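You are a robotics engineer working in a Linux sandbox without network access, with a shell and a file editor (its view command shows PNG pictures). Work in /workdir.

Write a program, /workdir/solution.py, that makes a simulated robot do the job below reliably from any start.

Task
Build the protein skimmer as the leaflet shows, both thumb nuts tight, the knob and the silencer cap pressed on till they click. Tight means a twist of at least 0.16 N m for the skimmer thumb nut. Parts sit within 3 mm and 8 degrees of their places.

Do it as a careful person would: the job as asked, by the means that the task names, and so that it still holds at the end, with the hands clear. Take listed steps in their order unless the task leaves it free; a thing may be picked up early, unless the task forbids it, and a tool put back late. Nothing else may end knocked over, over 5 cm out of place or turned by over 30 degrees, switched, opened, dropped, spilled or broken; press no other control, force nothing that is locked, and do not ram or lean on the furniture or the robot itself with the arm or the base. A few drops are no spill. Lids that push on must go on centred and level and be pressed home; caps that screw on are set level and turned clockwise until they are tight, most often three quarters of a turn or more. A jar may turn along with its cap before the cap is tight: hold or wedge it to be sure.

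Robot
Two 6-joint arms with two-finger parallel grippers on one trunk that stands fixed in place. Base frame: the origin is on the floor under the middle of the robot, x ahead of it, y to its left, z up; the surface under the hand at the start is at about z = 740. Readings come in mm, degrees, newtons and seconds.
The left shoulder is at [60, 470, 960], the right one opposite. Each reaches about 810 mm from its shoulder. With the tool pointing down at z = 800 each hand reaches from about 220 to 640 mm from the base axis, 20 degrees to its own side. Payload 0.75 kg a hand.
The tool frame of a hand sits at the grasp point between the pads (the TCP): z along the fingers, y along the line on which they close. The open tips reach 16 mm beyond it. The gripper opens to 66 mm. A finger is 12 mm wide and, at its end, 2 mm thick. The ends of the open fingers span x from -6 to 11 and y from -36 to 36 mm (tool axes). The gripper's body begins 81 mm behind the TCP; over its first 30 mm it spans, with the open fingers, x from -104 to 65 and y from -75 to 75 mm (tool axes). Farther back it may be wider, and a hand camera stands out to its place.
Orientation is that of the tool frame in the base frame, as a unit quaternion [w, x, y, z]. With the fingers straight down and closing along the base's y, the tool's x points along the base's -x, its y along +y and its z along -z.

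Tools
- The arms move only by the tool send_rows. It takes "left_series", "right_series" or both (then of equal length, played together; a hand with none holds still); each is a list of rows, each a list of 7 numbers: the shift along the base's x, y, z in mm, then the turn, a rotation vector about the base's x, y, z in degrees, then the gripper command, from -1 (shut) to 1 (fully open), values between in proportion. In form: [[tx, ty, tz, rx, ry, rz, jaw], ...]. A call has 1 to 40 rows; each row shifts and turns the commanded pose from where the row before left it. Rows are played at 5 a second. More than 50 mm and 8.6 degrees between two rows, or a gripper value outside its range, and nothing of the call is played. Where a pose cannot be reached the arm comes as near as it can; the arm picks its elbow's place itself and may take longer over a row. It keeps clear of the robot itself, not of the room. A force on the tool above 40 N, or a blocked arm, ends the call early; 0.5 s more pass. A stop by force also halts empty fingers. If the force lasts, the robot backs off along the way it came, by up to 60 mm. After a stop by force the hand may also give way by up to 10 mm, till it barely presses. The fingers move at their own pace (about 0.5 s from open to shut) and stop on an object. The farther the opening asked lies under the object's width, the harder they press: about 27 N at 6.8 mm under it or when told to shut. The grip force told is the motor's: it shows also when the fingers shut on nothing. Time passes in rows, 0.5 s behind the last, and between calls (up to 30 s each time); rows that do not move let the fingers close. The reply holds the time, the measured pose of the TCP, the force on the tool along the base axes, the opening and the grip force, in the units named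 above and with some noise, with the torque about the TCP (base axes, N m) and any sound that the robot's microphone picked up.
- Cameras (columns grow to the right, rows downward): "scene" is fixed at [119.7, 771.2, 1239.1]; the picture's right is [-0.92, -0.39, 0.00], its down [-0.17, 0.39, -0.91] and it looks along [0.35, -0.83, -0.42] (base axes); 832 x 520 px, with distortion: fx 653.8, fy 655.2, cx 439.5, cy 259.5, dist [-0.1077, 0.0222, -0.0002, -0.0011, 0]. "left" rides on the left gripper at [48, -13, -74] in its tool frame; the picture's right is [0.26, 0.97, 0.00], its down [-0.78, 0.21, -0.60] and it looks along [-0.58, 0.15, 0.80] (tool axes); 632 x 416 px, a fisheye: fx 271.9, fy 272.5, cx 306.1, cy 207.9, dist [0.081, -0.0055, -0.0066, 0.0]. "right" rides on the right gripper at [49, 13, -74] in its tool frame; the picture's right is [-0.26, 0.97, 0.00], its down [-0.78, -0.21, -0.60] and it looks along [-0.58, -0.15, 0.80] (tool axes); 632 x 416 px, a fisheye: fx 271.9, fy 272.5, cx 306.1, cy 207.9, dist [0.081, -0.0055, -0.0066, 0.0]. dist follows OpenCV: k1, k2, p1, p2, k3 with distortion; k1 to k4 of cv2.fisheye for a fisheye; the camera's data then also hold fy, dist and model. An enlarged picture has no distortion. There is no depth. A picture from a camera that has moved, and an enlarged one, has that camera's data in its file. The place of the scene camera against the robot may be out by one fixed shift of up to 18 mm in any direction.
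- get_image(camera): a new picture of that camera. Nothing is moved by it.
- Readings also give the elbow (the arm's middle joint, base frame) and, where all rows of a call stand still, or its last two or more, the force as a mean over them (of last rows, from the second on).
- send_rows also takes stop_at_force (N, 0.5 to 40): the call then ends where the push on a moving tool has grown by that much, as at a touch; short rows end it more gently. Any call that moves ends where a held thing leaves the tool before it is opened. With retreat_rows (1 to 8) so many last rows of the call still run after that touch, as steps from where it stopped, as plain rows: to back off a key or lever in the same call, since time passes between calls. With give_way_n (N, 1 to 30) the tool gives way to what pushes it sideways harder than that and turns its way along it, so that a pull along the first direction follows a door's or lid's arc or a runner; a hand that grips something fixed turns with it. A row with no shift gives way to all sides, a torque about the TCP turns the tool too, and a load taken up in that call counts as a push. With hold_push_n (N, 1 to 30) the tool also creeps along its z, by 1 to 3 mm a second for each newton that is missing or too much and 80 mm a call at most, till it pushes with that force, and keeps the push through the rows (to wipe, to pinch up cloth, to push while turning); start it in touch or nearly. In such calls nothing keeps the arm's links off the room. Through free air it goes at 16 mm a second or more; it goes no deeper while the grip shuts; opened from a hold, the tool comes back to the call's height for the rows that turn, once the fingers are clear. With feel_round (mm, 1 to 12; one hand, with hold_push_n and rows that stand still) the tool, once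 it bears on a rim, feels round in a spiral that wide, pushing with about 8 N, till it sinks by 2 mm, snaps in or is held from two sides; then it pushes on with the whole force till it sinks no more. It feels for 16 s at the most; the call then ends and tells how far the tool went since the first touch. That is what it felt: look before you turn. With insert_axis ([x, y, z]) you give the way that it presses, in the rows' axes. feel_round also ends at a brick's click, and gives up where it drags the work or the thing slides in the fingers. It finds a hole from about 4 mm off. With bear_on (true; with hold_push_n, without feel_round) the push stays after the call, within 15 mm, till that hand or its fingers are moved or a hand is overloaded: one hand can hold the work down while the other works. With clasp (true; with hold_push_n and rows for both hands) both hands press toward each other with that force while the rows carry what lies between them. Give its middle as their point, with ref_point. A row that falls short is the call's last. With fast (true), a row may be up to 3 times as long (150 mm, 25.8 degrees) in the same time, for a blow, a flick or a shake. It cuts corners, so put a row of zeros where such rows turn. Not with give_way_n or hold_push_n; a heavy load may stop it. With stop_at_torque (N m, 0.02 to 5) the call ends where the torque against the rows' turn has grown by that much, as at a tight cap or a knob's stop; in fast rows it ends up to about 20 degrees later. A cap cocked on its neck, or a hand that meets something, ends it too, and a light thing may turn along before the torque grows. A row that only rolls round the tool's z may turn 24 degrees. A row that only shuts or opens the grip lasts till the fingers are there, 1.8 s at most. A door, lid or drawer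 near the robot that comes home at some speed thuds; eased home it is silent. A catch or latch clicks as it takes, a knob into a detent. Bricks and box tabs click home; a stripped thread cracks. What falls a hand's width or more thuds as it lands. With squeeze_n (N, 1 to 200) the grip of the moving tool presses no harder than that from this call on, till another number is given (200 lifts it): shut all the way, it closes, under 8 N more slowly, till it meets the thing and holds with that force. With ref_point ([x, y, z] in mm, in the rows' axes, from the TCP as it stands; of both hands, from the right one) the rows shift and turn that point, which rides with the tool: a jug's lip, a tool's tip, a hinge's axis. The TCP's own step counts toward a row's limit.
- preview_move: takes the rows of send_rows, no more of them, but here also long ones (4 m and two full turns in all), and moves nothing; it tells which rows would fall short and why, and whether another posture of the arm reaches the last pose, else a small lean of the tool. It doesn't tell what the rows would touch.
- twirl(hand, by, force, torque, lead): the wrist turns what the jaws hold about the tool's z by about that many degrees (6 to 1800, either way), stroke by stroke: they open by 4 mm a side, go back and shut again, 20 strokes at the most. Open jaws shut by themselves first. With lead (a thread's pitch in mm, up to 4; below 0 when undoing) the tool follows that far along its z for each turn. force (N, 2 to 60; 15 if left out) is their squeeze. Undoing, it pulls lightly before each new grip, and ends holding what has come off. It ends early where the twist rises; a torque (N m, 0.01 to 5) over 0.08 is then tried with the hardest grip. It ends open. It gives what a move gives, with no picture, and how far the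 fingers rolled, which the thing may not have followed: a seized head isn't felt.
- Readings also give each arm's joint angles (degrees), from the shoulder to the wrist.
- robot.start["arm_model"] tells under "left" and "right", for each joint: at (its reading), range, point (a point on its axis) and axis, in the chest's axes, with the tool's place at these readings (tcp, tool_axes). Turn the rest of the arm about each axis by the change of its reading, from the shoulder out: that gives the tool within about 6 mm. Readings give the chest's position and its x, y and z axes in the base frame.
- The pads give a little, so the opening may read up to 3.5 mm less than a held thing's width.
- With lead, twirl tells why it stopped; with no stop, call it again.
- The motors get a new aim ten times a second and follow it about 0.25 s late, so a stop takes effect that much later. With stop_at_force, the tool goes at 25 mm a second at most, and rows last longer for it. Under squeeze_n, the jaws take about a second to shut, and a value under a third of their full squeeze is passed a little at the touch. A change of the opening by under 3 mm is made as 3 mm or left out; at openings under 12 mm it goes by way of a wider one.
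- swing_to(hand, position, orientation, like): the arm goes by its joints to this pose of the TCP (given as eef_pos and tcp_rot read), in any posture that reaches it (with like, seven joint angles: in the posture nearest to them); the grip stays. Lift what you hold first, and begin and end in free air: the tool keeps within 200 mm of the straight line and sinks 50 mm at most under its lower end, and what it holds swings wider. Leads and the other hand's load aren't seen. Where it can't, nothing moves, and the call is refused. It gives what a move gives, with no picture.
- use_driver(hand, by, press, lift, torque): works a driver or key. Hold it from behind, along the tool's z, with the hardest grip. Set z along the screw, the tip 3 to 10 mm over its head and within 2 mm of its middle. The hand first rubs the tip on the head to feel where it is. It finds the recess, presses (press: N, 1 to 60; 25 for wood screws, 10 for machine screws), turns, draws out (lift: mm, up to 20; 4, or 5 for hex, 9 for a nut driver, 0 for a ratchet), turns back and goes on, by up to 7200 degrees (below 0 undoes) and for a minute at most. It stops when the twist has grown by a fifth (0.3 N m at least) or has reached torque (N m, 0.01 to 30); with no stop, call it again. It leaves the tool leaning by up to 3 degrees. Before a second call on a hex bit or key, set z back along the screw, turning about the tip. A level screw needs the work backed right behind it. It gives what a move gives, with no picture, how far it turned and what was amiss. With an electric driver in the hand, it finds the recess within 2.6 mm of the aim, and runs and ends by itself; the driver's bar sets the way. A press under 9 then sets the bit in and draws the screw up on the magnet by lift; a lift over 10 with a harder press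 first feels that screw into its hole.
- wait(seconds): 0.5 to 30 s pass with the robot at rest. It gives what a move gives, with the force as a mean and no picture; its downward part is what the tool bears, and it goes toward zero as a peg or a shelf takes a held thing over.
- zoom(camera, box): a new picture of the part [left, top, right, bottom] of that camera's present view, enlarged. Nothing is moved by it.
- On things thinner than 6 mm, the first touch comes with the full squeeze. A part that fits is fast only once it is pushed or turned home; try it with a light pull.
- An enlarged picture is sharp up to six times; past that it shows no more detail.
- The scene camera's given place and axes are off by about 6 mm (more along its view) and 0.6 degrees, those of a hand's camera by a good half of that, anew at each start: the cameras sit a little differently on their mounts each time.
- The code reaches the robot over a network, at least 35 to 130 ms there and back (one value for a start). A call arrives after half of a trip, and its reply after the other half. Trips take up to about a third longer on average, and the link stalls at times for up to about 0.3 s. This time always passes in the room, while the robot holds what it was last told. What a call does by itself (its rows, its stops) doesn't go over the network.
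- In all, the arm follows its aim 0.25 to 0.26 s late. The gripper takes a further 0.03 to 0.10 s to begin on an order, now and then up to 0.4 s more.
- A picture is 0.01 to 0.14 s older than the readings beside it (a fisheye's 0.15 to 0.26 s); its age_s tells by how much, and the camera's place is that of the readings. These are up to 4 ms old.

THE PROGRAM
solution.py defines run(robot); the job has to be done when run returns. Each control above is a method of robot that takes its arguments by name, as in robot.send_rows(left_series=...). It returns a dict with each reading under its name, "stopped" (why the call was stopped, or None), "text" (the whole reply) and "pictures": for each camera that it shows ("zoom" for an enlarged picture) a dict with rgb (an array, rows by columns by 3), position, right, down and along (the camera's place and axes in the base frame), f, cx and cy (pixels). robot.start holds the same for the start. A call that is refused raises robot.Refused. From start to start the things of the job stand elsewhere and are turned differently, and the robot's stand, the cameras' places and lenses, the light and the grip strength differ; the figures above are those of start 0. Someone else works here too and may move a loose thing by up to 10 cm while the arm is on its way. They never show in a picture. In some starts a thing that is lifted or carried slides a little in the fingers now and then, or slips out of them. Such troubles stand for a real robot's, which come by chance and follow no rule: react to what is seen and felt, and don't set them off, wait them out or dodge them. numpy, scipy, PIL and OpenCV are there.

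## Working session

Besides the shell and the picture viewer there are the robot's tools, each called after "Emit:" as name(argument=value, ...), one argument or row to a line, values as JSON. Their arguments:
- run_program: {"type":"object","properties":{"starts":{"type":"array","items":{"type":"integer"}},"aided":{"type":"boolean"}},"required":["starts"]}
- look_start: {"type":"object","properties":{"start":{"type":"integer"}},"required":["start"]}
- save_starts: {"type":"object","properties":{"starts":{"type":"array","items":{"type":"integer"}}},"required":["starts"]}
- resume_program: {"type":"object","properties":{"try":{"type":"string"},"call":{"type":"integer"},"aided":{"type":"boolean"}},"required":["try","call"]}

Start 0 reads:
time: 0.0
left_eef_pos: [283.8, 55.5, 1083.0]
left_tcp_rot: [-0.005, 0.003, 1.0, 0.01]
left_force: [0.2, -0.5, 0.6]
left_ft_torque: [-0.03, 0.01, -0.01]
left_grip_width: 66.0
left_gripper_force: 0.1
left_joint angles: [61.7, 26.4, 0.0, 48.1, 0.0, 106.9, 61.3]
left_elbow: [148.9, 305.9, 1201.9]
right_eef_pos: [353.2, -222.7, 1017.9]
right_tcp_rot: [-0.008, -0.002, 1.0, -0.005]
right_force: [0.1, -1.0, -1.2]
right_ft_torque: [-0.01, 0.0, 0.0]
right_grip_width: 66.0
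right_gripper_force: 0.0
right_joint angles: [40.1, 5.8, 0.0, 90.9, 0.1, 84.4, 39.8]
right_elbow: [127.9, -412.1, 1252.1]
chest position: [0.0, -0.1, 960.2]
chest axes: [[1.0, -0.0002, 0.0], [0.0002, 1.0, 0.0], [0.0, 0.0, 1.0]]
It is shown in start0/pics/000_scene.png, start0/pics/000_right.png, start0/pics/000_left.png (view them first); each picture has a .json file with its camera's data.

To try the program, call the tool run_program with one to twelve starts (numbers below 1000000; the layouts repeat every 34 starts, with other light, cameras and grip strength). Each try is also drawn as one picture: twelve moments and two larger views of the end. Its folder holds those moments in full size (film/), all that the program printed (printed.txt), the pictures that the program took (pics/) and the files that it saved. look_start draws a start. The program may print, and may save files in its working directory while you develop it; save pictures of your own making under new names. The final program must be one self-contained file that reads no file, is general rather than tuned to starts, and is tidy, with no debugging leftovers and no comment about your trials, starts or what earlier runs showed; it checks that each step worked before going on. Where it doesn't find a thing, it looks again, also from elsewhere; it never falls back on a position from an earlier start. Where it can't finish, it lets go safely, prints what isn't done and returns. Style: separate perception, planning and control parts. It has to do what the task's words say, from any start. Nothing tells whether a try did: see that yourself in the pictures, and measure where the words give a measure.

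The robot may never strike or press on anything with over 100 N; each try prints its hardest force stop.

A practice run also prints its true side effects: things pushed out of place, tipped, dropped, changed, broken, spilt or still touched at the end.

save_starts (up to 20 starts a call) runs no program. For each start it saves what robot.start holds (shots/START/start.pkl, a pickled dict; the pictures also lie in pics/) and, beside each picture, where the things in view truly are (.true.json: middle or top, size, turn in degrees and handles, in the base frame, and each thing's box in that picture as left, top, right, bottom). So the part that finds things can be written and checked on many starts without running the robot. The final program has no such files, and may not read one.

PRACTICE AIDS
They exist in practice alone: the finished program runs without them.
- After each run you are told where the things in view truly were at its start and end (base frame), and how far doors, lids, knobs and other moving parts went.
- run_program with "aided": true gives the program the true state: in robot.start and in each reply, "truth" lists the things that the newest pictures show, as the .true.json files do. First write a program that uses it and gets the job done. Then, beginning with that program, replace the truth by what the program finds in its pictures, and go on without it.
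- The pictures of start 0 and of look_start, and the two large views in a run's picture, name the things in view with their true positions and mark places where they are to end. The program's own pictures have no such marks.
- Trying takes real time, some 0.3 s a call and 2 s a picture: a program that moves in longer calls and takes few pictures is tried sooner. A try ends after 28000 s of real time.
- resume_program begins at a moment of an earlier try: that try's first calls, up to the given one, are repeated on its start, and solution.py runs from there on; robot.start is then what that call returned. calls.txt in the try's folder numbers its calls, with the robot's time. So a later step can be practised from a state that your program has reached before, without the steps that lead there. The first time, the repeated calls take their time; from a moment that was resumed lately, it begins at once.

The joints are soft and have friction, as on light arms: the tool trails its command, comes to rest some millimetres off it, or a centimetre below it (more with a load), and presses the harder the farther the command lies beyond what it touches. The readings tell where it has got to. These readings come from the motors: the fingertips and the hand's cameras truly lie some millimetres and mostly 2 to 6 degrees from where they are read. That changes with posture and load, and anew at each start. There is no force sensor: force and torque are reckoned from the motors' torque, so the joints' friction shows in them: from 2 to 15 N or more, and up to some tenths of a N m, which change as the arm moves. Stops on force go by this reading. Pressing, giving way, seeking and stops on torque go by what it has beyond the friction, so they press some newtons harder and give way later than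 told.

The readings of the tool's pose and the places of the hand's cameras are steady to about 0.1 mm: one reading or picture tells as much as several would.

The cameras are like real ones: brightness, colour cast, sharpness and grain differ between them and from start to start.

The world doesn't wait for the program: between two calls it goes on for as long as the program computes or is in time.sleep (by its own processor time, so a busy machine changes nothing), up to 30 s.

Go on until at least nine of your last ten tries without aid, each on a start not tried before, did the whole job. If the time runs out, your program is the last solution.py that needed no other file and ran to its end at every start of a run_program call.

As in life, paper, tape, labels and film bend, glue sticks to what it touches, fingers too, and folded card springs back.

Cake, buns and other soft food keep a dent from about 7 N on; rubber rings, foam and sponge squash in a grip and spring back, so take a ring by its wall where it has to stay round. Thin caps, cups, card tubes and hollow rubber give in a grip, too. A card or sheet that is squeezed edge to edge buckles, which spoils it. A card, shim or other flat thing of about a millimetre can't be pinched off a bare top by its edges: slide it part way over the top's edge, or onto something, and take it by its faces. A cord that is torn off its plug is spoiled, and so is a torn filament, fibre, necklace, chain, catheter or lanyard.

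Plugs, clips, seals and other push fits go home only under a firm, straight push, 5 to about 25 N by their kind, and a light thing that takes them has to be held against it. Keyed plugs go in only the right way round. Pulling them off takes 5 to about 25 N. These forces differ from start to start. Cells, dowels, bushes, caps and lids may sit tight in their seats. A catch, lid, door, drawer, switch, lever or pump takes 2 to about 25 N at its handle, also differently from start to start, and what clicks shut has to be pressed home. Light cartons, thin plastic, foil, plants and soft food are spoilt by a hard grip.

```bash
cd /workdir; ls -laR . | head -50; cat start0/pics/*.json
```

```text
.:
total 16
drwxr-xr-x  4 agent agent 4096 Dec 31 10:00 .
drwxr-xr-x 22 root  root  4096 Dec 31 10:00 ..
drwxr-xr-x  2 agent agent 4096 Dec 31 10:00 pics
drwxr-xr-x  3 agent agent 4096 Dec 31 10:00 start0

./pics:
total 8
drwxr-xr-x 2 agent agent 4096 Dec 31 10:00 .
drwxr-xr-x 4 agent agent 4096 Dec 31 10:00 ..

./start0:
total 12
drwxr-xr-x 3 agent agent 4096 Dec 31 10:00 .
drwxr-xr-x 4 agent agent 4096 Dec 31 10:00 ..
drwxr-xr-x 2 agent agent 4096 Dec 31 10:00 pics

./start0/pics:
total 1316
drwxr-xr-x 2 agent agent   4096 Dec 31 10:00 .
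drwxr-xr-x 3 agent agent   4096 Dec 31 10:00 ..
-rw-r--r-- 1 agent agent    267 Jan  1  1970 000_left.json
-rw-r--r-- 1 agent agent 385335 Jan  1  1970 000_left.png
-rw-r--r-- 1 agent agent    271 Jan  1  1970 000_right.json
-rw-r--r-- 1 agent agent 382333 Jan  1  1970 000_right.png
-rw-r--r-- 1 agent agent    276 Jan  1  1970 000_scene.json
-rw-r--r-- 1 agent agent 551021 Jan  1  1970 000_scene.png
{"position": [235.1, 41.1, 1156.8], "right": [-0.2509, 0.9678, 0.0207], "down": [0.7834, 0.1904, 0.5916], "along": [0.5686, 0.1646, -0.8059], "f": 271.9, "cx": 306.1, "cy": 207.9, "fy": 272.5, "dist": [0.081, -0.0055, -0.0066, 0.0], "model": "fisheye", "age_s": 0.19}{"position": [306.0, -208.6, 1093.3], "right": [0.2529, 0.9674, -0.0169], "down": [0.7861, -0.1953, 0.5864], "along": [0.564, -0.1616, -0.8099], "f": 271.9, "cx": 306.1, "cy": 207.9, "fy": 272.5, "dist": [0.081, -0.0055, -0.0066, 0.0], "model": "fisheye", "age_s": 0.185}{"position": [119.7, 771.2, 1239.1], "right": [-0.9207, -0.3903, 0.0], "down": [-0.165, 0.3892, -0.9063], "along": [0.3537, -0.8344, -0.4227], "f": 653.8, "cx": 439.5, "cy": 259.5, "fy": 655.2, "dist": [-0.1077, 0.0222, -0.0002, -0.0011, 0], "model": "radial", "age_s": 0.119}
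```

View /workdir/start0/pics/000_scene.png

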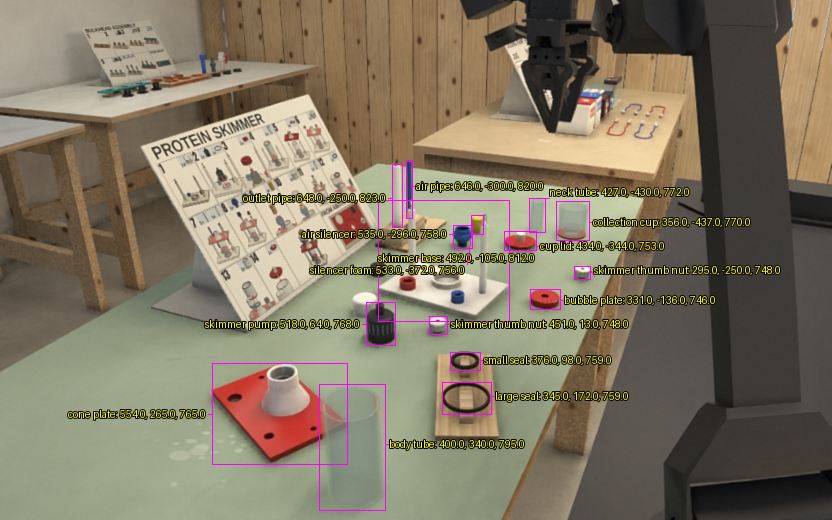

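View /workdir/start0/pics/000_right.png

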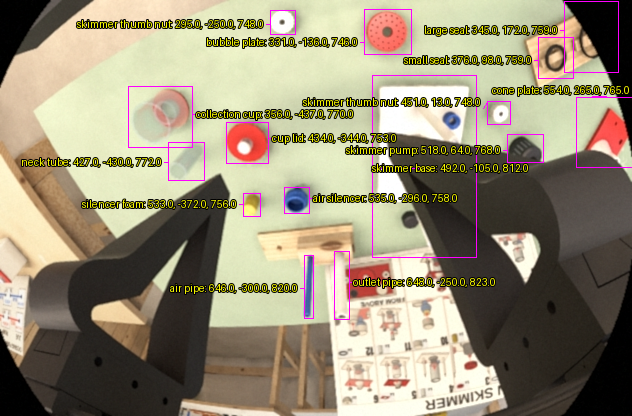

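View /workdir/start0/pics/000_left.png

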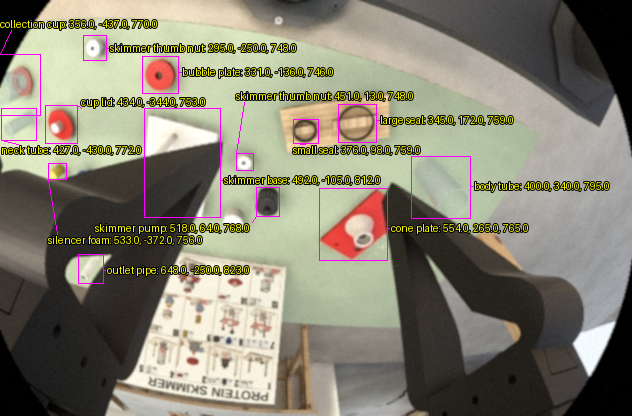

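Emit:
save_starts(
  starts=[0,1,2,3,4,5,6,7,8,9,10,11,12,13,14,15,16,17,18,19],
)

```text
shots/0: start.pkl, pics/000_scene.true.json, pics/000_right.true.json, pics/000_left.true.json
shots/1: start.pkl, pics/000_scene.true.json, pics/000_right.true.json, pics/000_left.true.json
shots/2: start.pkl, pics/000_scene.true.json, pics/000_right.true.json, pics/000_left.true.json
shots/3: start.pkl, pics/000_scene.true.json, pics/000_right.true.json, pics/000_left.true.json
shots/4: start.pkl, pics/000_scene.true.json, pics/000_right.true.json, pics/000_left.true.json
shots/5: start.pkl, pics/000_scene.true.json, pics/000_right.true.json, pics/000_left.true.json
shots/6: start.pkl, pics/000_scene.true.json, pics/000_right.true.json, pics/000_left.true.json
shots/7: start.pkl, pics/000_scene.true.json, pics/000_right.true.json, pics/000_left.true.json
shots/8: start.pkl, pics/000_scene.true.json, pics/000_right.true.json, pics/000_left.true.json
shots/9: start.pkl, pics/000_scene.true.json, pics/000_right.true.json, pics/000_left.true.json
shots/10: start.pkl, pics/000_scene.true.json, pics/000_right.true.json, pics/000_left.true.json
shots/11: start.pkl, pics/000_scene.true.json, pics/000_right.true.json, pics/000_left.true.json
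shots/12: start.pkl, pics/000_scene.true.json, pics/000_right.true.json, pics/000_left.true.json
shots/13: start.pkl, pics/000_scene.true.json, pics/000_right.true.json, pics/000_left.true.json
shots/14: start.pkl, pics/000_scene.true.json, pics/000_right.true.json, pics/000_left.true.json
shots/15: start.pkl, pics/000_scene.true.json, pics/000_right.true.json, pics/000_left.true.json
shots/16: start.pkl, pics/000_scene.true.json, pics/000_right.true.json, pics/000_left.true.json
shots/17: start.pkl, pics/000_scene.true.json, pics/000_right.true.json, pics/000_left.true.json
shots/18: start.pkl, pics/000_scene.true.json, pics/000_right.true.json, pics/000_left.true.json
shots/19: start.pkl, pics/000_scene.true.json, pics/000_right.true.json, pics/000_left.true.json
```

```bash
cd /workdir; nproc; free -g; python3 -V; python3 -c "import cv2,scipy,numpy;print(cv2.__version__,scipy.__version__,numpy.__version__)"; pip list 2>/dev/null; which gcc g++ cc; ls -R shots | head -30; cat shots/0/pics/*scene.true.json
```

```text
2
               total        used        free      shared  buff/cache   available
Mem:               3           0           3           0           0           3
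Swap:              0           0           0
Python 3.13.15
4.12.0 1.16.1 2.3.5
shots:
0
1
10
11
12
13
14
15
16
17
18
19
2
3
4
5
6
7
8
9

shots/0:
pics
start.pkl

shots/0/pics:
000_left.json
000_left.png
000_left.true.json
{"time_s": 0.0, "things": [{"name": "skimmer base", "centre": [492.0, -105.0, 812.0], "size": [180.0, 120.0, 144.0], "yaw": -7.0, "tilt": 0, "foot_top_z": [740.0, 884.0], "box": [378, 200, 509, 321]}, {"name": "large seal", "centre": [345.0, 172.0, 759.0], "size": [58.0, 58.0, 5.0], "yaw": -68.0, "tilt": 0, "foot_top_z": [757.0, 762.0], "box": [442, 382, 491, 414]}, {"name": "skimmer pump", "centre": [518.0, 64.0, 768.0], "size": [40.0, 40.0, 56.0], "yaw": -173.0, "tilt": 0, "foot_top_z": [740.0, 796.0], "box": [366, 302, 395, 345]}, {"name": "bubble plate", "centre": [331.0, -136.0, 746.0], "size": [47.0, 47.0, 12.0], "yaw": -123.0, "tilt": 0, "foot_top_z": [740.0, 752.0], "box": [530, 289, 560, 309]}, {"name": "body tube", "centre": [400.0, 340.0, 795.0], "size": [58.0, 58.0, 110.0], "yaw": 173.0, "tilt": 0, "foot_top_z": [740.0, 850.0], "box": [319, 384, 385, 510]}, {"name": "cone plate", "centre": [554.0, 265.0, 765.0], "size": [160.0, 98.0, 50.0], "yaw": -27.0, "tilt": 0, "foot_top_z": [740.0, 790.0], "box": [212, 363, 347, 464]}, {"name": "outlet pipe", "centre": [648.0, -250.0, 823.0], "size": [16.0, 16.0, 150.0], "yaw": -93.0, "tilt": 0, "foot_top_z": [748.0, 898.0], "box": [392, 164, 402, 227]}, {"name": "air pipe", "centre": [646.0, -300.0, 820.0], "size": [10.0, 10.0, 145.0], "yaw": -93.0, "tilt": 0, "foot_top_z": [748.0, 893.0], "box": [406, 160, 412, 218]}, {"name": "air silencer", "centre": [535.0, -296.0, 758.0], "size": [37.0, 37.0, 36.0], "yaw": -121.0, "tilt": 0, "foot_top_z": [740.0, 776.0], "box": [453, 225, 472, 248]}, {"name": "silencer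 foam", "centre": [533.0, -372.0, 756.0], "size": [22.0, 22.0, 32.0], "yaw": -167.0, "tilt": 0, "foot_top_z": [740.0, 772.0], "box": [471, 215, 483, 234]}, {"name": "neck tube", "centre": [427.0, -430.0, 772.0], "size": [28.0, 28.0, 64.0], "yaw": -23.0, "tilt": 0, "foot_top_z": [740.0, 804.0], "box": [529, 198, 545, 232]}, {"name": "small seal", "centre": [376.0, 98.0, 759.0], "size": [38.0, 38.0, 5.0], "yaw": -68.0, "tilt": 0, "foot_top_z": [757.0, 762.0], "box": [450, 352, 480, 370]}, {"name": "collection cup", "centre": [356.0, -437.0, 770.0], "size": [58.0, 58.0, 60.0], "yaw": 93.0, "tilt": 0, "foot_top_z": [740.0, 800.0], "box": [556, 201, 589, 240]}, {"name": "cup lid", "centre": [434.0, -344.0, 753.0], "size": [60.0, 60.0, 26.0], "yaw": 103.0, "tilt": 0, "foot_top_z": [740.0, 766.0], "box": [504, 231, 536, 250]}, {"name": "skimmer thumb nut", "centre": [451.0, 13.0, 748.0], "size": [25.0, 24.0, 17.0], "yaw": -155.0, "tilt": 0, "foot_top_z": [740.0, 757.0], "box": [429, 316, 447, 334]}, {"name": "skimmer thumb nut", "centre": [295.0, -250.0, 748.0], "size": [25.0, 24.0, 17.0], "yaw": -5.0, "tilt": 0, "foot_top_z": [740.0, 757.0], "box": [574, 266, 590, 279]}]}which: no gcc in (/usr/local/sbin:/usr/local/bin:/usr/sbin:/usr/bin:/sbin:/bin)
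which: no g++ in (/usr/local/sbin:/usr/local/bin:/usr/sbin:/usr/bin:/sbin:/bin)
which: no cc in (/usr/local/sbin:/usr/local/bin:/usr/sbin:/usr/bin:/sbin:/bin)
```

```bash
cd /workdir; python3 -c "
import pickle
s=pickle.load(open('shots/0/start.pkl','rb'))
for k,v in s.items():
    if k=='pictures':
        for c,p in v.items(): print(c,{a:(b if a!='rgb' else b.shape) for a,b in p.items()})
    else: print(k,':',v)
"; ls shots/0/pics; python3 - <<'E'
import json,glob
for i in range(20):
    d={}
    for c in ['scene','left','right']:
        for t in json.load(open(f'/workdir/shots/{i}/pics/000_{c}.true.json'))['things']:
            d[(t['name'],tuple(t['centre']))]=t
    print('---',i,len(d))
    if i<4:
      for k,t in sorted(d.items()): print(t['name'],t['centre'],t['size'],t['yaw'],t['tilt'],{a:b for a,b in t.items() if a not in ('name','centre','size','yaw','tilt','box','foot_top_z')})
E
```

```text
stopped : None
text : time: 0.0
left_eef_pos: [283.8, 55.5, 1083.0]
left_tcp_rot: [-0.005, 0.003, 1.0, 0.01]
left_force: [0.2, -0.5, 0.6]
left_ft_torque: [-0.03, 0.01, -0.01]
left_grip_width: 66.0
left_gripper_force: 0.1
left_joint angles: [61.7, 26.4, 0.0, 48.1, 0.0, 106.9, 61.3]
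left_elbow: [148.9, 305.9, 1201.9]
right_eef_pos: [353.2, -222.7, 1017.9]
right_tcp_rot: [-0.008, -0.002, 1.0, -0.005]
right_force: [0.1, -1.0, -1.2]
right_ft_torque: [-0.01, 0.0, 0.0]
right_grip_width: 66.0
right_gripper_force: 0.0
right_joint angles: [40.1, 5.8, 0.0, 90.9, 0.1, 84.4, 39.8]
right_elbow: [127.9, -412.1, 1252.1]
chest position: [0.0, -0.1, 960.2]
chest axes: [[1.0, -0.0002, 0.0], [0.0002, 1.0, 0.0], [0.0, 0.0, 1.0]]
time : 0.0
left_eef_pos : [283.8, 55.5, 1083.0]
left_tcp_rot : [-0.005, 0.003, 1.0, 0.01]
left_force : [0.2, -0.5, 0.6]
left_ft_torque : [-0.03, 0.01, -0.01]
left_grip_width : 66.0
left_gripper_force : 0.1
left_joint angles : [61.7, 26.4, 0.0, 48.1, 0.0, 106.9, 61.3]
left_elbow : [148.9, 305.9, 1201.9]
right_eef_pos : [353.2, -222.7, 1017.9]
right_tcp_rot : [-0.008, -0.002, 1.0, -0.005]
right_force : [0.1, -1.0, -1.2]
right_ft_torque : [-0.01, 0.0, 0.0]
right_grip_width : 66.0
right_gripper_force : 0.0
right_joint angles : [40.1, 5.8, 0.0, 90.9, 0.1, 84.4, 39.8]
right_elbow : [127.9, -412.1, 1252.1]
chest position : [0.0, -0.1, 960.2]
chest axes : [[1.0, -0.0002, 0.0], [0.0002, 1.0, 0.0], [0.0, 0.0, 1.0]]
scene {'position': array([ 119.7,  771.2, 1239.1]), 'right': array([-0.9207, -0.3903,  0.    ]), 'down': array([-0.165 ,  0.3892, -0.9063]), 'along': array([ 0.3537, -0.8344, -0.4227]), 'f': 653.8, 'cx': 439.5, 'cy': 259.5, 'fy': 655.2, 'dist': array([-0.1077,  0.0222, -0.0002, -0.0011,  0.    ]), 'model': 'radial', 'age_s': 0.119, 'rgb': (520, 832, 3)}
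right {'position': array([ 306. , -208.6, 1093.3]), 'right': array([ 0.2529,  0.9674, -0.0169]), 'down': array([ 0.7861, -0.1953,  0.5864]), 'along': array([ 0.564 , -0.1616, -0.8099]), 'f': 271.9, 'cx': 306.1, 'cy': 207.9, 'fy': 272.5, 'dist': array([ 0.081 , -0.0055, -0.0066,  0.    ]), 'model': 'fisheye', 'age_s': 0.185, 'rgb': (416, 632, 3)}
left {'position': array([ 235.1,   41.1, 1156.8]), 'right': array([-0.2509,  0.9678,  0.0207]), 'down': array([0.7834, 0.1904, 0.5916]), 'along': array([ 0.5686,  0.1646, -0.8059]), 'f': 271.9, 'cx': 306.1, 'cy': 207.9, 'fy': 272.5, 'dist': array([ 0.081 , -0.0055, -0.0066,  0.    ]), 'model': 'fisheye', 'age_s': 0.19, 'rgb': (416, 632, 3)}
arm_model : {'left': {'at': [61.66, 26.4, 0.0, 48.06, -0.01, 106.88, 61.34], 'range': [[-175.0, 175.0], [-104.0, 70.0], [0.0, 0.0], [2.0, 178.0], [-175.0, 175.0], [-105.0, 126.0], [-175.0, 175.0]], 'point': [[60.0, 470.0, -48.0], [60.0, 470.0, 0.0], [60.0, 470.0, 0.0], [148.6, 305.7, 242.2], [240.1, 136.1, 295.8], [285.9, 51.3, 322.6], [284.7, 53.4, 217.9]], 'axis': [[0.0, 0.0, -1.0], [0.8801, 0.4747, 0.0], [0.0, 0.0, 0.0], [0.8801, 0.4747, 0.0], [-0.4574, 0.8479, -0.2679], [0.8801, 0.4748, 0.0001], [0.011, -0.0207, 0.9997]], 'slides': [False, False, False, False, False, False, False], 'tcp': [283.7, 55.4, 122.9], 'tool_axes': [[-0.9999, 0.0046, 0.0103], [0.0049, 0.9998, 0.0206], [-0.0102, 0.0207, -0.9997]]}, 'right': {'at': [40.1, 5.78, 0.0, 90.92, 0.13, 84.42, 39.84], 'range': [[-175.0, 175.0], [-104.0, 70.0], [0.0, 0.0], [2.0, 178.0], [-175.0, 175.0], [-105.0, 126.0], [-175.0, 175.0]], 'point': [[60.0, -470.0, -48.1], [60.0, -470.0, 0.0], [60.0, -470.0, 0.0], [128.4, -412.4, 292.5], [280.4, -284.4, 269.1], [356.3, -220.4, 257.5], [354.6, -221.6, 152.8]], 'axis': [[0.0, 0.0, 1.0], [-0.6442,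 0.7649, 0.0], [0.0, 0.0, 0.0], [-0.6442, 0.7649, 0.0], [0.7597, 0.6398, -0.1167], [-0.644, 0.765, 0.0023], [-0.0164, -0.0108, -0.9998]], 'slides': [False, False, False, False, False, False, False], 'tcp': [353.1, -222.6, 57.8], 'tool_axes': [[-0.9999, -0.0035, 0.0156], [-0.0037, 0.9999, -0.0107], [-0.0156, -0.0108, -0.9998]]}}
000_left.json
000_left.png
000_left.true.json
000_right.json
000_right.png
000_right.true.json
000_scene.json
000_scene.png
000_scene.true.json
--- 0 16
air pipe [646.0, -300.0, 820.0] [10.0, 10.0, 145.0] -93.0 0 {}
air silencer [535.0, -296.0, 758.0] [37.0, 37.0, 36.0] -121.0 0 {}
body tube [400.0, 340.0, 795.0] [58.0, 58.0, 110.0] 173.0 0 {}
bubble plate [331.0, -136.0, 746.0] [47.0, 47.0, 12.0] -123.0 0 {}
collection cup [356.0, -437.0, 770.0] [58.0, 58.0, 60.0] 93.0 0 {}
cone plate [554.0, 265.0, 765.0] [160.0, 98.0, 50.0] -27.0 0 {}
cup lid [434.0, -344.0, 753.0] [60.0, 60.0, 26.0] 103.0 0 {}
large seal [345.0, 172.0, 759.0] [58.0, 58.0, 5.0] -68.0 0 {}
neck tube [427.0, -430.0, 772.0] [28.0, 28.0, 64.0] -23.0 0 {}
outlet pipe [648.0, -250.0, 823.0] [16.0, 16.0, 150.0] -93.0 0 {}
silencer foam [533.0, -372.0, 756.0] [22.0, 22.0, 32.0] -167.0 0 {}
skimmer base [492.0, -105.0, 812.0] [180.0, 120.0, 144.0] -7.0 0 {}
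skimmer pump [518.0, 64.0, 768.0] [40.0, 40.0, 56.0] -173.0 0 {}
skimmer thumb nut [295.0, -250.0, 748.0] [25.0, 24.0, 17.0] -5.0 0 {}
skimmer thumb nut [451.0, 13.0, 748.0] [25.0, 24.0, 17.0] -155.0 0 {}
small seal [376.0, 98.0, 759.0] [38.0, 38.0, 5.0] -68.0 0 {}
--- 1 16
air pipe [484.0, -180.0, 820.0] [10.0, 10.0, 145.0] -84.0 0 {}
air silencer [627.0, -241.0, 758.0] [37.0, 37.0, 36.0] 152.0 0 {}
body tube [493.0, 356.0, 795.0] [58.0, 58.0, 110.0] 18.0 0 {}
bubble plate [466.0, 225.0, 746.0] [47.0, 47.0, 12.0] 18.0 0 {}
collection cup [372.0, -363.0, 770.0] [58.0, 58.0, 60.0] -115.0 0 {}
cone plate [646.0, 242.0, 765.0] [160.0, 98.0, 50.0] 177.0 0 {}
cup lid [376.0, -235.0, 753.0] [60.0, 60.0, 26.0] -63.0 0 {}
large seal [343.0, 234.0, 759.0] [58.0, 58.0, 5.0] -98.0 0 {}
neck tube [315.0, -149.0, 772.0] [28.0, 28.0, 64.0] -115.0 0 {}
outlet pipe [479.0, -130.0, 823.0] [16.0, 16.0, 150.0] -84.0 0 {}
silencer foam [365.0, -65.0, 756.0] [22.0, 22.0, 32.0] -29.0 0 {}
skimmer base [538.0, 33.0, 812.0] [180.0, 120.0, 144.0] 89.0 0 {}
skimmer pump [427.0, 19.0, 768.0] [40.0, 40.0, 56.0] -123.0 0 {}
skimmer thumb nut [321.0, -40.0, 748.0] [25.0, 24.0, 17.0] 97.0 0 {}
skimmer thumb nut [427.0, 105.0, 748.0] [25.0, 24.0, 17.0] -161.0 0 {}
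small seal [332.0, 154.0, 759.0] [38.0, 38.0, 5.0] -98.0 0 {}
--- 2 16
air pipe [581.0, -157.0, 820.0] [10.0, 10.0, 145.0] -91.0 0 {}
air silencer [618.0, -306.0, 758.0] [37.0, 37.0, 36.0] -5.0 0 {}
body tube [624.0, 325.0, 795.0] [58.0, 58.0, 110.0] 111.0 0 {}
bubble plate [465.0, 322.0, 746.0] [47.0, 47.0, 12.0] 40.0 0 {}
collection cup [495.0, -332.0, 770.0] [58.0, 58.0, 60.0] 146.0 0 {}
cone plate [587.0, 172.0, 765.0] [160.0, 98.0, 50.0] -86.0 0 {}
cup lid [308.0, -137.0, 753.0] [60.0, 60.0, 26.0] 81.0 0 {}
large seal [319.0, 308.0, 759.0] [58.0, 58.0, 5.0] -77.0 0 {}
neck tube [489.0, -98.0, 772.0] [28.0, 28.0, 64.0] 68.0 0 {}
outlet pipe [581.0, -107.0, 823.0] [16.0, 16.0, 150.0] -91.0 0 {}
silencer foam [440.0, -79.0, 756.0] [22.0, 22.0, 32.0] -165.0 0 {}
skimmer base [423.0, 88.0, 812.0] [180.0, 120.0, 144.0] 179.0 0 {}
skimmer pump [622.0, 27.0, 768.0] [40.0, 40.0, 56.0] 52.0 0 {}
skimmer thumb nut [429.0, -214.0, 748.0] [25.0, 24.0, 17.0] 154.0 0 {}
skimmer thumb nut [542.0, -36.0, 748.0] [25.0, 24.0, 17.0] -125.0 0 {}
small seal [337.0, 230.0, 759.0] [38.0, 38.0, 5.0] -77.0 0 {}
--- 3 16
air pipe [550.0, -228.0, 820.0] [10.0, 10.0, 145.0] -96.0 0 {}
air silencer [461.0, -208.0, 758.0] [37.0, 37.0, 36.0] 146.0 0 {}
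body tube [558.0, 72.0, 795.0] [58.0, 58.0, 110.0] 22.0 0 {}
bubble plate [416.0, 174.0, 746.0] [47.0, 47.0, 12.0] 84.0 0 {}
collection cup [392.0, -288.0, 770.0] [58.0, 58.0, 60.0] -70.0 0 {}
cone plate [585.0, 306.0, 765.0] [160.0, 98.0, 50.0] 169.0 0 {}
cup lid [301.0, -297.0, 753.0] [60.0, 60.0, 26.0] -97.0 0 {}
large seal [278.0, 281.0, 759.0] [58.0, 58.0, 5.0] -80.0 0 {}
neck tube [632.0, -297.0, 772.0] [28.0, 28.0, 64.0] -82.0 0 {}
outlet pipe [556.0, -178.0, 823.0] [16.0, 16.0, 150.0] -96.0 0 {}
silencer foam [487.0, -105.0, 756.0] [22.0, 22.0, 32.0] 20.0 0 {}
skimmer base [405.0, 3.0, 812.0] [180.0, 120.0, 144.0] -170.0 0 {}
skimmer pump [330.0, -129.0, 768.0] [40.0, 40.0, 56.0] -18.0 0 {}
skimmer thumb nut [408.0, -137.0, 748.0] [25.0, 24.0, 17.0] -145.0 0 {}
skimmer thumb nut [474.0, 114.0, 748.0] [25.0, 24.0, 17.0] 1.0 0 {}
small seal [292.0, 203.0, 759.0] [38.0, 38.0, 5.0] -80.0 0 {}
--- 4 16
--- 5 16
--- 6 16
--- 7 16
--- 8 16
--- 9 16
--- 10 16
--- 11 16
--- 12 16
--- 13 16
--- 14 16
--- 15 16
--- 16 16
--- 17 16
--- 18 16
--- 19 16
```

```bash
cd /workdir; python3 - <<'E'
from PIL import Image
W=Image.new('RGB',(832*2,520*3))
for k,i in enumerate(range(6)):
    W.paste(Image.open(f'shots/{i}/pics/000_scene.png'),((k%2)*832,(k//2)*520))
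W.save('/tmp/m.png')
E
```

```text
(no output)
```

View /tmp/m.png

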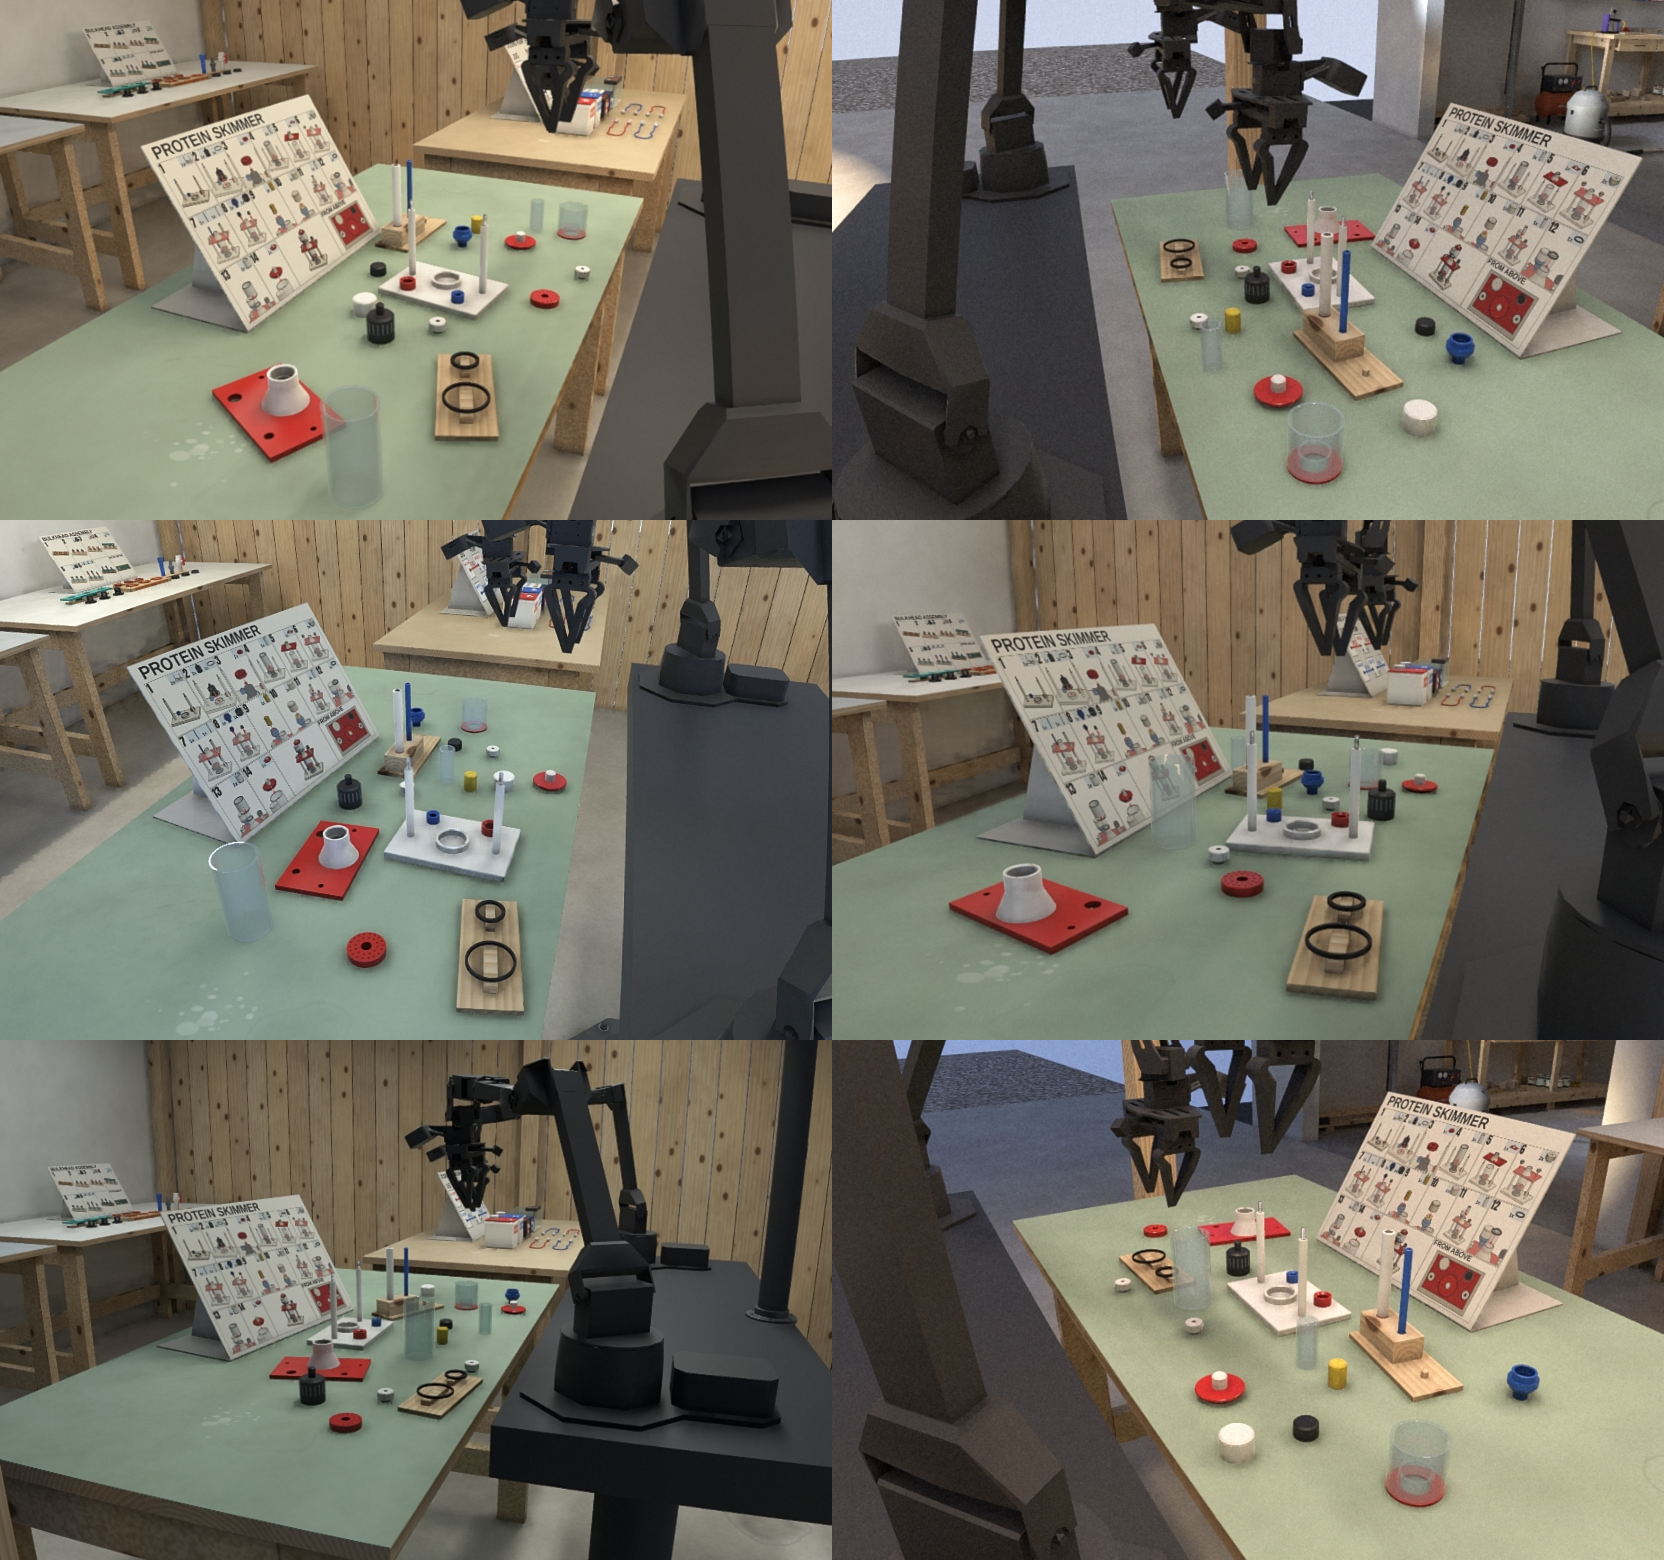

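```bash
cd /workdir; cat > solution.py <<'E'
import time
def run(robot):
    print([a for a in dir(robot) if not a.startswith('_')])
    print(robot.start.get('truth'))
    for box in ([140,95,410,345],[150,140,260,220],[230,120,350,200],[175,195,290,275],[260,165,380,250],[210,245,320,335],[290,205,400,290],[380,200,560,345],[110,330,300,440],[440,360,570,480],[390,160,500,280],[500,210,620,310]):
        t=time.time()
        r=robot.zoom(camera='scene',box=box)
        print(time.time()-t, r['time'] if 'time' in r else None, {k:(v if k!='rgb' else v.shape) for k,v in r['pictures']['zoom'].items()})
    print(r['text'])
    print(r.get('truth'))
E
```

```text
(no output)
```

Emit:
run_program(
  starts=[3],
  aided=true,
)

```text
start 3: the program ran to its end; ended at 1 s after 12 calls; force stops 0; side effects: none; picture: runs/002_start3/film.png
truly, at the start (base frame, mm): skimmer base middle [405.0, 3.0, 812.0], turned -170.0 degrees; large seal middle [278.0, 281.0, 759.0], turned -80.0 degrees; skimmer pump middle [330.0, -129.0, 768.0], turned -18.0 degrees; bubble plate middle [416.0, 174.0, 746.0], turned 84.0 degrees; body tube middle [558.0, 72.0, 795.0], turned 22.0 degrees; cone plate middle [585.0, 306.0, 765.0], turned 169.0 degrees; outlet pipe middle [556.0, -178.0, 823.0], turned -96.0 degrees; air pipe middle [550.0, -228.0, 820.0], turned -96.0 degrees; air silencer middle [461.0, -208.0, 758.0], turned 146.0 degrees; silencer foam middle [487.0, -105.0, 756.0], turned 20.0 degrees; neck tube middle [632.0, -297.0, 772.0], turned -82.0 degrees; small seal middle [292.0, 203.0, 759.0], turned -80.0 degrees; collection cup middle [392.0, -288.0, 770.0], turned -70.0 degrees; cup lid middle [301.0, -297.0, 753.0], turned -97.0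 degrees; skimmer thumb nut middle [474.0, 114.0, 748.0], turned 1.0 degrees; skimmer thumb nut middle [408.0, -137.0, 748.0], turned -145.0 degrees
truly, at the end (base frame, mm): skimmer base middle [405.0, 3.0, 812.0], turned -170.0 degrees; large seal middle [278.0, 281.0, 759.0], turned -80.0 degrees; skimmer pump middle [330.0, -129.0, 768.0], turned -18.0 degrees; bubble plate middle [416.0, 174.0, 746.0], turned 84.0 degrees; body tube middle [558.0, 72.0, 795.0], turned 22.0 degrees; cone plate middle [585.0, 306.0, 765.0], turned 169.0 degrees; outlet pipe middle [556.0, -178.0, 823.0], turned -96.0 degrees; air pipe middle [550.0, -228.0, 820.0], turned -96.0 degrees; air silencer middle [461.0, -208.0, 758.0], turned 146.0 degrees; silencer foam middle [487.0, -105.0, 756.0], turned 20.0 degrees; neck tube middle [632.0, -297.0, 772.0], turned -82.0 degrees; small seal middle [292.0, 203.0, 759.0], turned -80.0 degrees; collection cup middle [392.0, -288.0, 770.0], turned -70.0 degrees; cup lid middle [301.0, -297.0, 753.0], turned -97.0 degrees; skimmer thumb nut middle [474.0, 114.0, 748.0], turned 1.0 degrees; skimmer thumb nut middle [408.0, -137.0, 748.0], turned -145.0 degrees
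04,  0.    ]), 'down': array([-0.0934,  0.2419, -0.9658]), 'along': array([ 0.348 , -0.9009, -0.2593]), 'f': 3419.4, 'cx': -209.2, 'cy': 256.5, 'age_s': 0.074, 'rgb': (518, 832, 3)}
5.15 times; it has an f, cx and cy of its own
[{'name': 'skimmer base', 'centre': [405.0, 3.0, 812.0], 'size': [180.0, 120.0, 144.0], 'yaw': -170.0, 'tilt': 0, 'foot_top_z': [740.0, 884.0]}, {'name': 'large seal', 'centre': [278.0, 281.0, 759.0], 'size': [58.0, 58.0, 5.0], 'yaw': -80.0, 'tilt': 0, 'foot_top_z': [757.0, 762.0]}, {'name': 'skimmer pump', 'centre': [330.0, -129.0, 768.0], 'size': [40.0, 40.0, 56.0], 'yaw': -18.0, 'tilt': 0, 'foot_top_z': [740.0, 796.0]}, {'name': 'bubble plate', 'centre': [416.0, 174.0, 746.0], 'size': [47.0, 47.0, 12.0], 'yaw': 84.0, 'tilt': 0, 'foot_top_z': [740.0, 752.0]}, {'name': 'body tube', 'centre': [558.0, 72.0, 795.0], 'size': [58.0, 58.0, 110.0], 'yaw': 22.0, 'tilt': 0, 'foot_top_z': [740.0, 850.0]}, {'name': 'cone plate', 'centre': [585.0, 306.0, 765.0], 'size': [160.0, 98.0, 50.0], 'yaw': 169.0, 'tilt': 0, 'foot_top_z': [740.0, 790.0]}, {'name': 'outlet pipe', 'centre': [556.0, -178.0, 823.0], 'size': [16.0, 16.0, 150.0], 'yaw': -96.0, 'tilt': 0, 'foot_top_z': [748.0, 898.0]}, {'name': 'air pipe', 'centre': [550.0, -228.0, 820.0], 'size': [10.0, 10.0, 145.0], 'yaw': -96.0, 'tilt': 0, 'foot_top_z': [748.0, 893.0]}, {'name': 'air silencer', 'centre': [461.0, -208.0, 758.0], 'size': [37.0, 37.0, 36.0], 'yaw': 146.0, 'tilt': 0, 'foot_top_z': [740.0, 776.0]}, {'name': 'silencer foam', 'centre': [487.0, -105.0, 756.0], 'size': [22.0, 22.0, 32.0], 'yaw': 20.0, 'tilt': 0, 'foot_top_z': [740.0, 772.0]}, {'name': 'neck tube', 'centre': [632.0, -297.0, 772.0], 'size': [28.0, 28.0, 64.0], 'yaw': -82.0, 'tilt': 0, 'foot_top_z': [740.0, 804.0]}, {'name': 'small seal',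 'centre': [292.0, 203.0, 759.0], 'size': [38.0, 38.0, 5.0], 'yaw': -80.0, 'tilt': 0, 'foot_top_z': [757.0, 762.0]}, {'name': 'collection cup', 'centre': [392.0, -288.0, 770.0], 'size': [58.0, 58.0, 60.0], 'yaw': -70.0, 'tilt': 0, 'foot_top_z': [740.0, 800.0]}, {'name': 'cup lid', 'centre': [301.0, -297.0, 753.0], 'size': [60.0, 60.0, 26.0], 'yaw': -97.0, 'tilt': 0, 'foot_top_z': [740.0, 766.0]}, {'name': 'skimmer thumb nut', 'centre': [474.0, 114.0, 748.0], 'size': [25.0, 24.0, 17.0], 'yaw': 1.0, 'tilt': 0, 'foot_top_z': [740.0, 757.0]}, {'name': 'skimmer thumb nut', 'centre': [408.0, -137.0, 748.0], 'size': [25.0, 24.0, 17.0], 'yaw': -145.0, 'tilt': 0, 'foot_top_z': [740.0, 757.0]}]
```

```bash
cd /workdir; ls -R runs | head -50; head -c 3000 runs/002_start3/printed.txt; cat runs/002_start3/calls.txt
```

```text
runs:
002_start3

runs/002_start3:
calls.txt
film
film.png
pics
printed.txt
solution.py

runs/002_start3/film:
00_0s.png
01_0s.png
02_0s.png
03_0s.png
04_0s.png
05_0s.png
06_1s.png
07_1s.png
08_1s.png
09_1s.png
10_1s.png
11_1s.png

runs/002_start3/pics:
000_left.json
000_left.png
000_right.json
000_right.png
000_scene.json
000_scene.png
001_zoom.json
001_zoom.png
002_zoom.json
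002_zoom.png
003_zoom.json
003_zoom.png
004_zoom.json
004_zoom.png
005_zoom.json
005_zoom.png
006_zoom.json
006_zoom.png
007_zoom.json
007_zoom.png
008_zoom.json
008_zoom.png
009_zoom.json
009_zoom.png
['Refused', 'start']
[{'name': 'skimmer base', 'centre': [405.0, 3.0, 812.0], 'size': [180.0, 120.0, 144.0], 'yaw': -170.0, 'tilt': 0, 'foot_top_z': [740.0, 884.0]}, {'name': 'large seal', 'centre': [278.0, 281.0, 759.0], 'size': [58.0, 58.0, 5.0], 'yaw': -80.0, 'tilt': 0, 'foot_top_z': [757.0, 762.0]}, {'name': 'skimmer pump', 'centre': [330.0, -129.0, 768.0], 'size': [40.0, 40.0, 56.0], 'yaw': -18.0, 'tilt': 0, 'foot_top_z': [740.0, 796.0]}, {'name': 'bubble plate', 'centre': [416.0, 174.0, 746.0], 'size': [47.0, 47.0, 12.0], 'yaw': 84.0, 'tilt': 0, 'foot_top_z': [740.0, 752.0]}, {'name': 'body tube', 'centre': [558.0, 72.0, 795.0], 'size': [58.0, 58.0, 110.0], 'yaw': 22.0, 'tilt': 0, 'foot_top_z': [740.0, 850.0]}, {'name': 'cone plate', 'centre': [585.0, 306.0, 765.0], 'size': [160.0, 98.0, 50.0], 'yaw': 169.0, 'tilt': 0, 'foot_top_z': [740.0, 790.0]}, {'name': 'outlet pipe', 'centre': [556.0, -178.0, 823.0], 'size': [16.0, 16.0, 150.0], 'yaw': -96.0, 'tilt': 0, 'foot_top_z': [748.0, 898.0]}, {'name': 'air pipe', 'centre': [550.0, -228.0, 820.0], 'size': [10.0, 10.0, 145.0], 'yaw': -96.0, 'tilt': 0, 'foot_top_z': [748.0, 893.0]}, {'name': 'air silencer', 'centre': [461.0, -208.0, 758.0], 'size': [37.0, 37.0, 36.0], 'yaw': 146.0, 'tilt': 0, 'foot_top_z': [740.0, 776.0]}, {'name': 'silencer foam', 'centre': [487.0, -105.0, 756.0], 'size': [22.0, 22.0, 32.0], 'yaw': 20.0, 'tilt': 0, 'foot_top_z': [740.0, 772.0]}, {'name': 'neck tube', 'centre': [632.0, -297.0, 772.0], 'size': [28.0, 28.0, 64.0], 'yaw': -82.0, 'tilt': 0, 'foot_top_z': [740.0, 804.0]}, {'name': 'small seal',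 'centre': [292.0, 203.0, 759.0], 'size': [38.0, 38.0, 5.0], 'yaw': -80.0, 'tilt': 0, 'foot_top_z': [757.0, 762.0]}, {'name': 'collection cup', 'centre': [392.0, -288.0, 770.0], 'size': [58.0, 58.0, 60.0], 'yaw': -70.0, 'tilt': 0, 'foot_top_z': [740.0, 800.0]}, {'name': 'cup lid', 'centre': [301.0, -297.0, 753.0], 'size': [60.0, 60.0, 26.0], 'yaw': -97.0, 'tilt': 0, 'foot_top_z': [740.0, 766.0]}, {'name': 'skimmer thumb nut', 'centre': [474.0, 114.0, 748.0], 'size': [25.0, 24.0, 17.0], 'yaw': 1.0, 'tilt': 0, 'foot_top_z': [740.0, 757.0]}, {'name': 'skimmer thumb nut', 'centre': [408.0, -137.0, 748.0], 'size': [25.0, 24.0, 17.0], 'yaw': -145.0, 'tilt': 0, 'foot_top_z': [740.0, 757.0]}]
0.7452845573425293 None {'position': array([ 149.4,  777.3, 1052.6]), 'right': array([-0.9328, -0.3604,  0.    ]), 'down': array([-0.0934,  0.2419, -0.9658]), 'along': array([ 0.348 , -0.9009, -0.2593]), 'f': 1344.3, 'cx': 757.3, 'cy': 341.5, 'age_s': 0.067, 'rgb': (518, 832, 3)}
0.6091899871826172 None {'position': array([ 149.4,  777.3, 1052.6]), 'right': array([-0.9328, -0.3604,  0.    ]), 'down': array([-0.0934,  0.2419, -0.9658]), 'along': array([ 0.348 , -0.9009, -0.2593]), 'f': 4185.0, 'cx': 1918.8, 'cy': 768.7, 'age_s': 0.101, 'rgb': (518, 832, 3)}
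0.4950113296508789 None {'position': array([ 149.4,  777.3, 1052.6]), 'right': array([-0.9328, -0.3604,  0.    ]), 'down': array([-0.0934,  0.241 0.1 s zoom
2 0.2 s zoom
3 0.3 s zoom
4 0.3 s zoom
5 0.4 s zoom
6 0.5 s zoom
7 0.6 s zoom
8 0.7 s zoom
9 0.8 s zoom
10 0.9 s zoom
11 1.0 s zoom
12 1.1 s zoom
```

```bash
cd /workdir; mkdir -p tools; cat > tools/mont.py <<'E'
import sys
from PIL import Image, ImageDraw
# usage: mont.py out cols scale files...
out,cols,sc=sys.argv[1],int(sys.argv[2]),float(sys.argv[3]); fs=sys.argv[4:]
ims=[Image.open(f).convert('RGB') for f in fs]
ims=[i.resize((int(i.width*sc),int(i.height*sc)),Image.LANCZOS) for i in ims]
w=max(i.width for i in ims);h=max(i.height for i in ims)
rows=(len(ims)+cols-1)//cols
W=Image.new('RGB',(w*cols,h*rows))
d=ImageDraw.Draw(W)
for k,(i,f) in enumerate(zip(ims,fs)):
    W.paste(i,((k%cols)*w,(k//cols)*h)); d.text(((k%cols)*w+3,(k//cols)*h+3),f.split('/')[-1][:-4],fill=(255,255,0))
W.save(out)
E
python3 tools/mont.py /tmp/m.png 2 1 runs/002_start3/pics/00[1-6]_zoom.png
```

```text
(no output)
```

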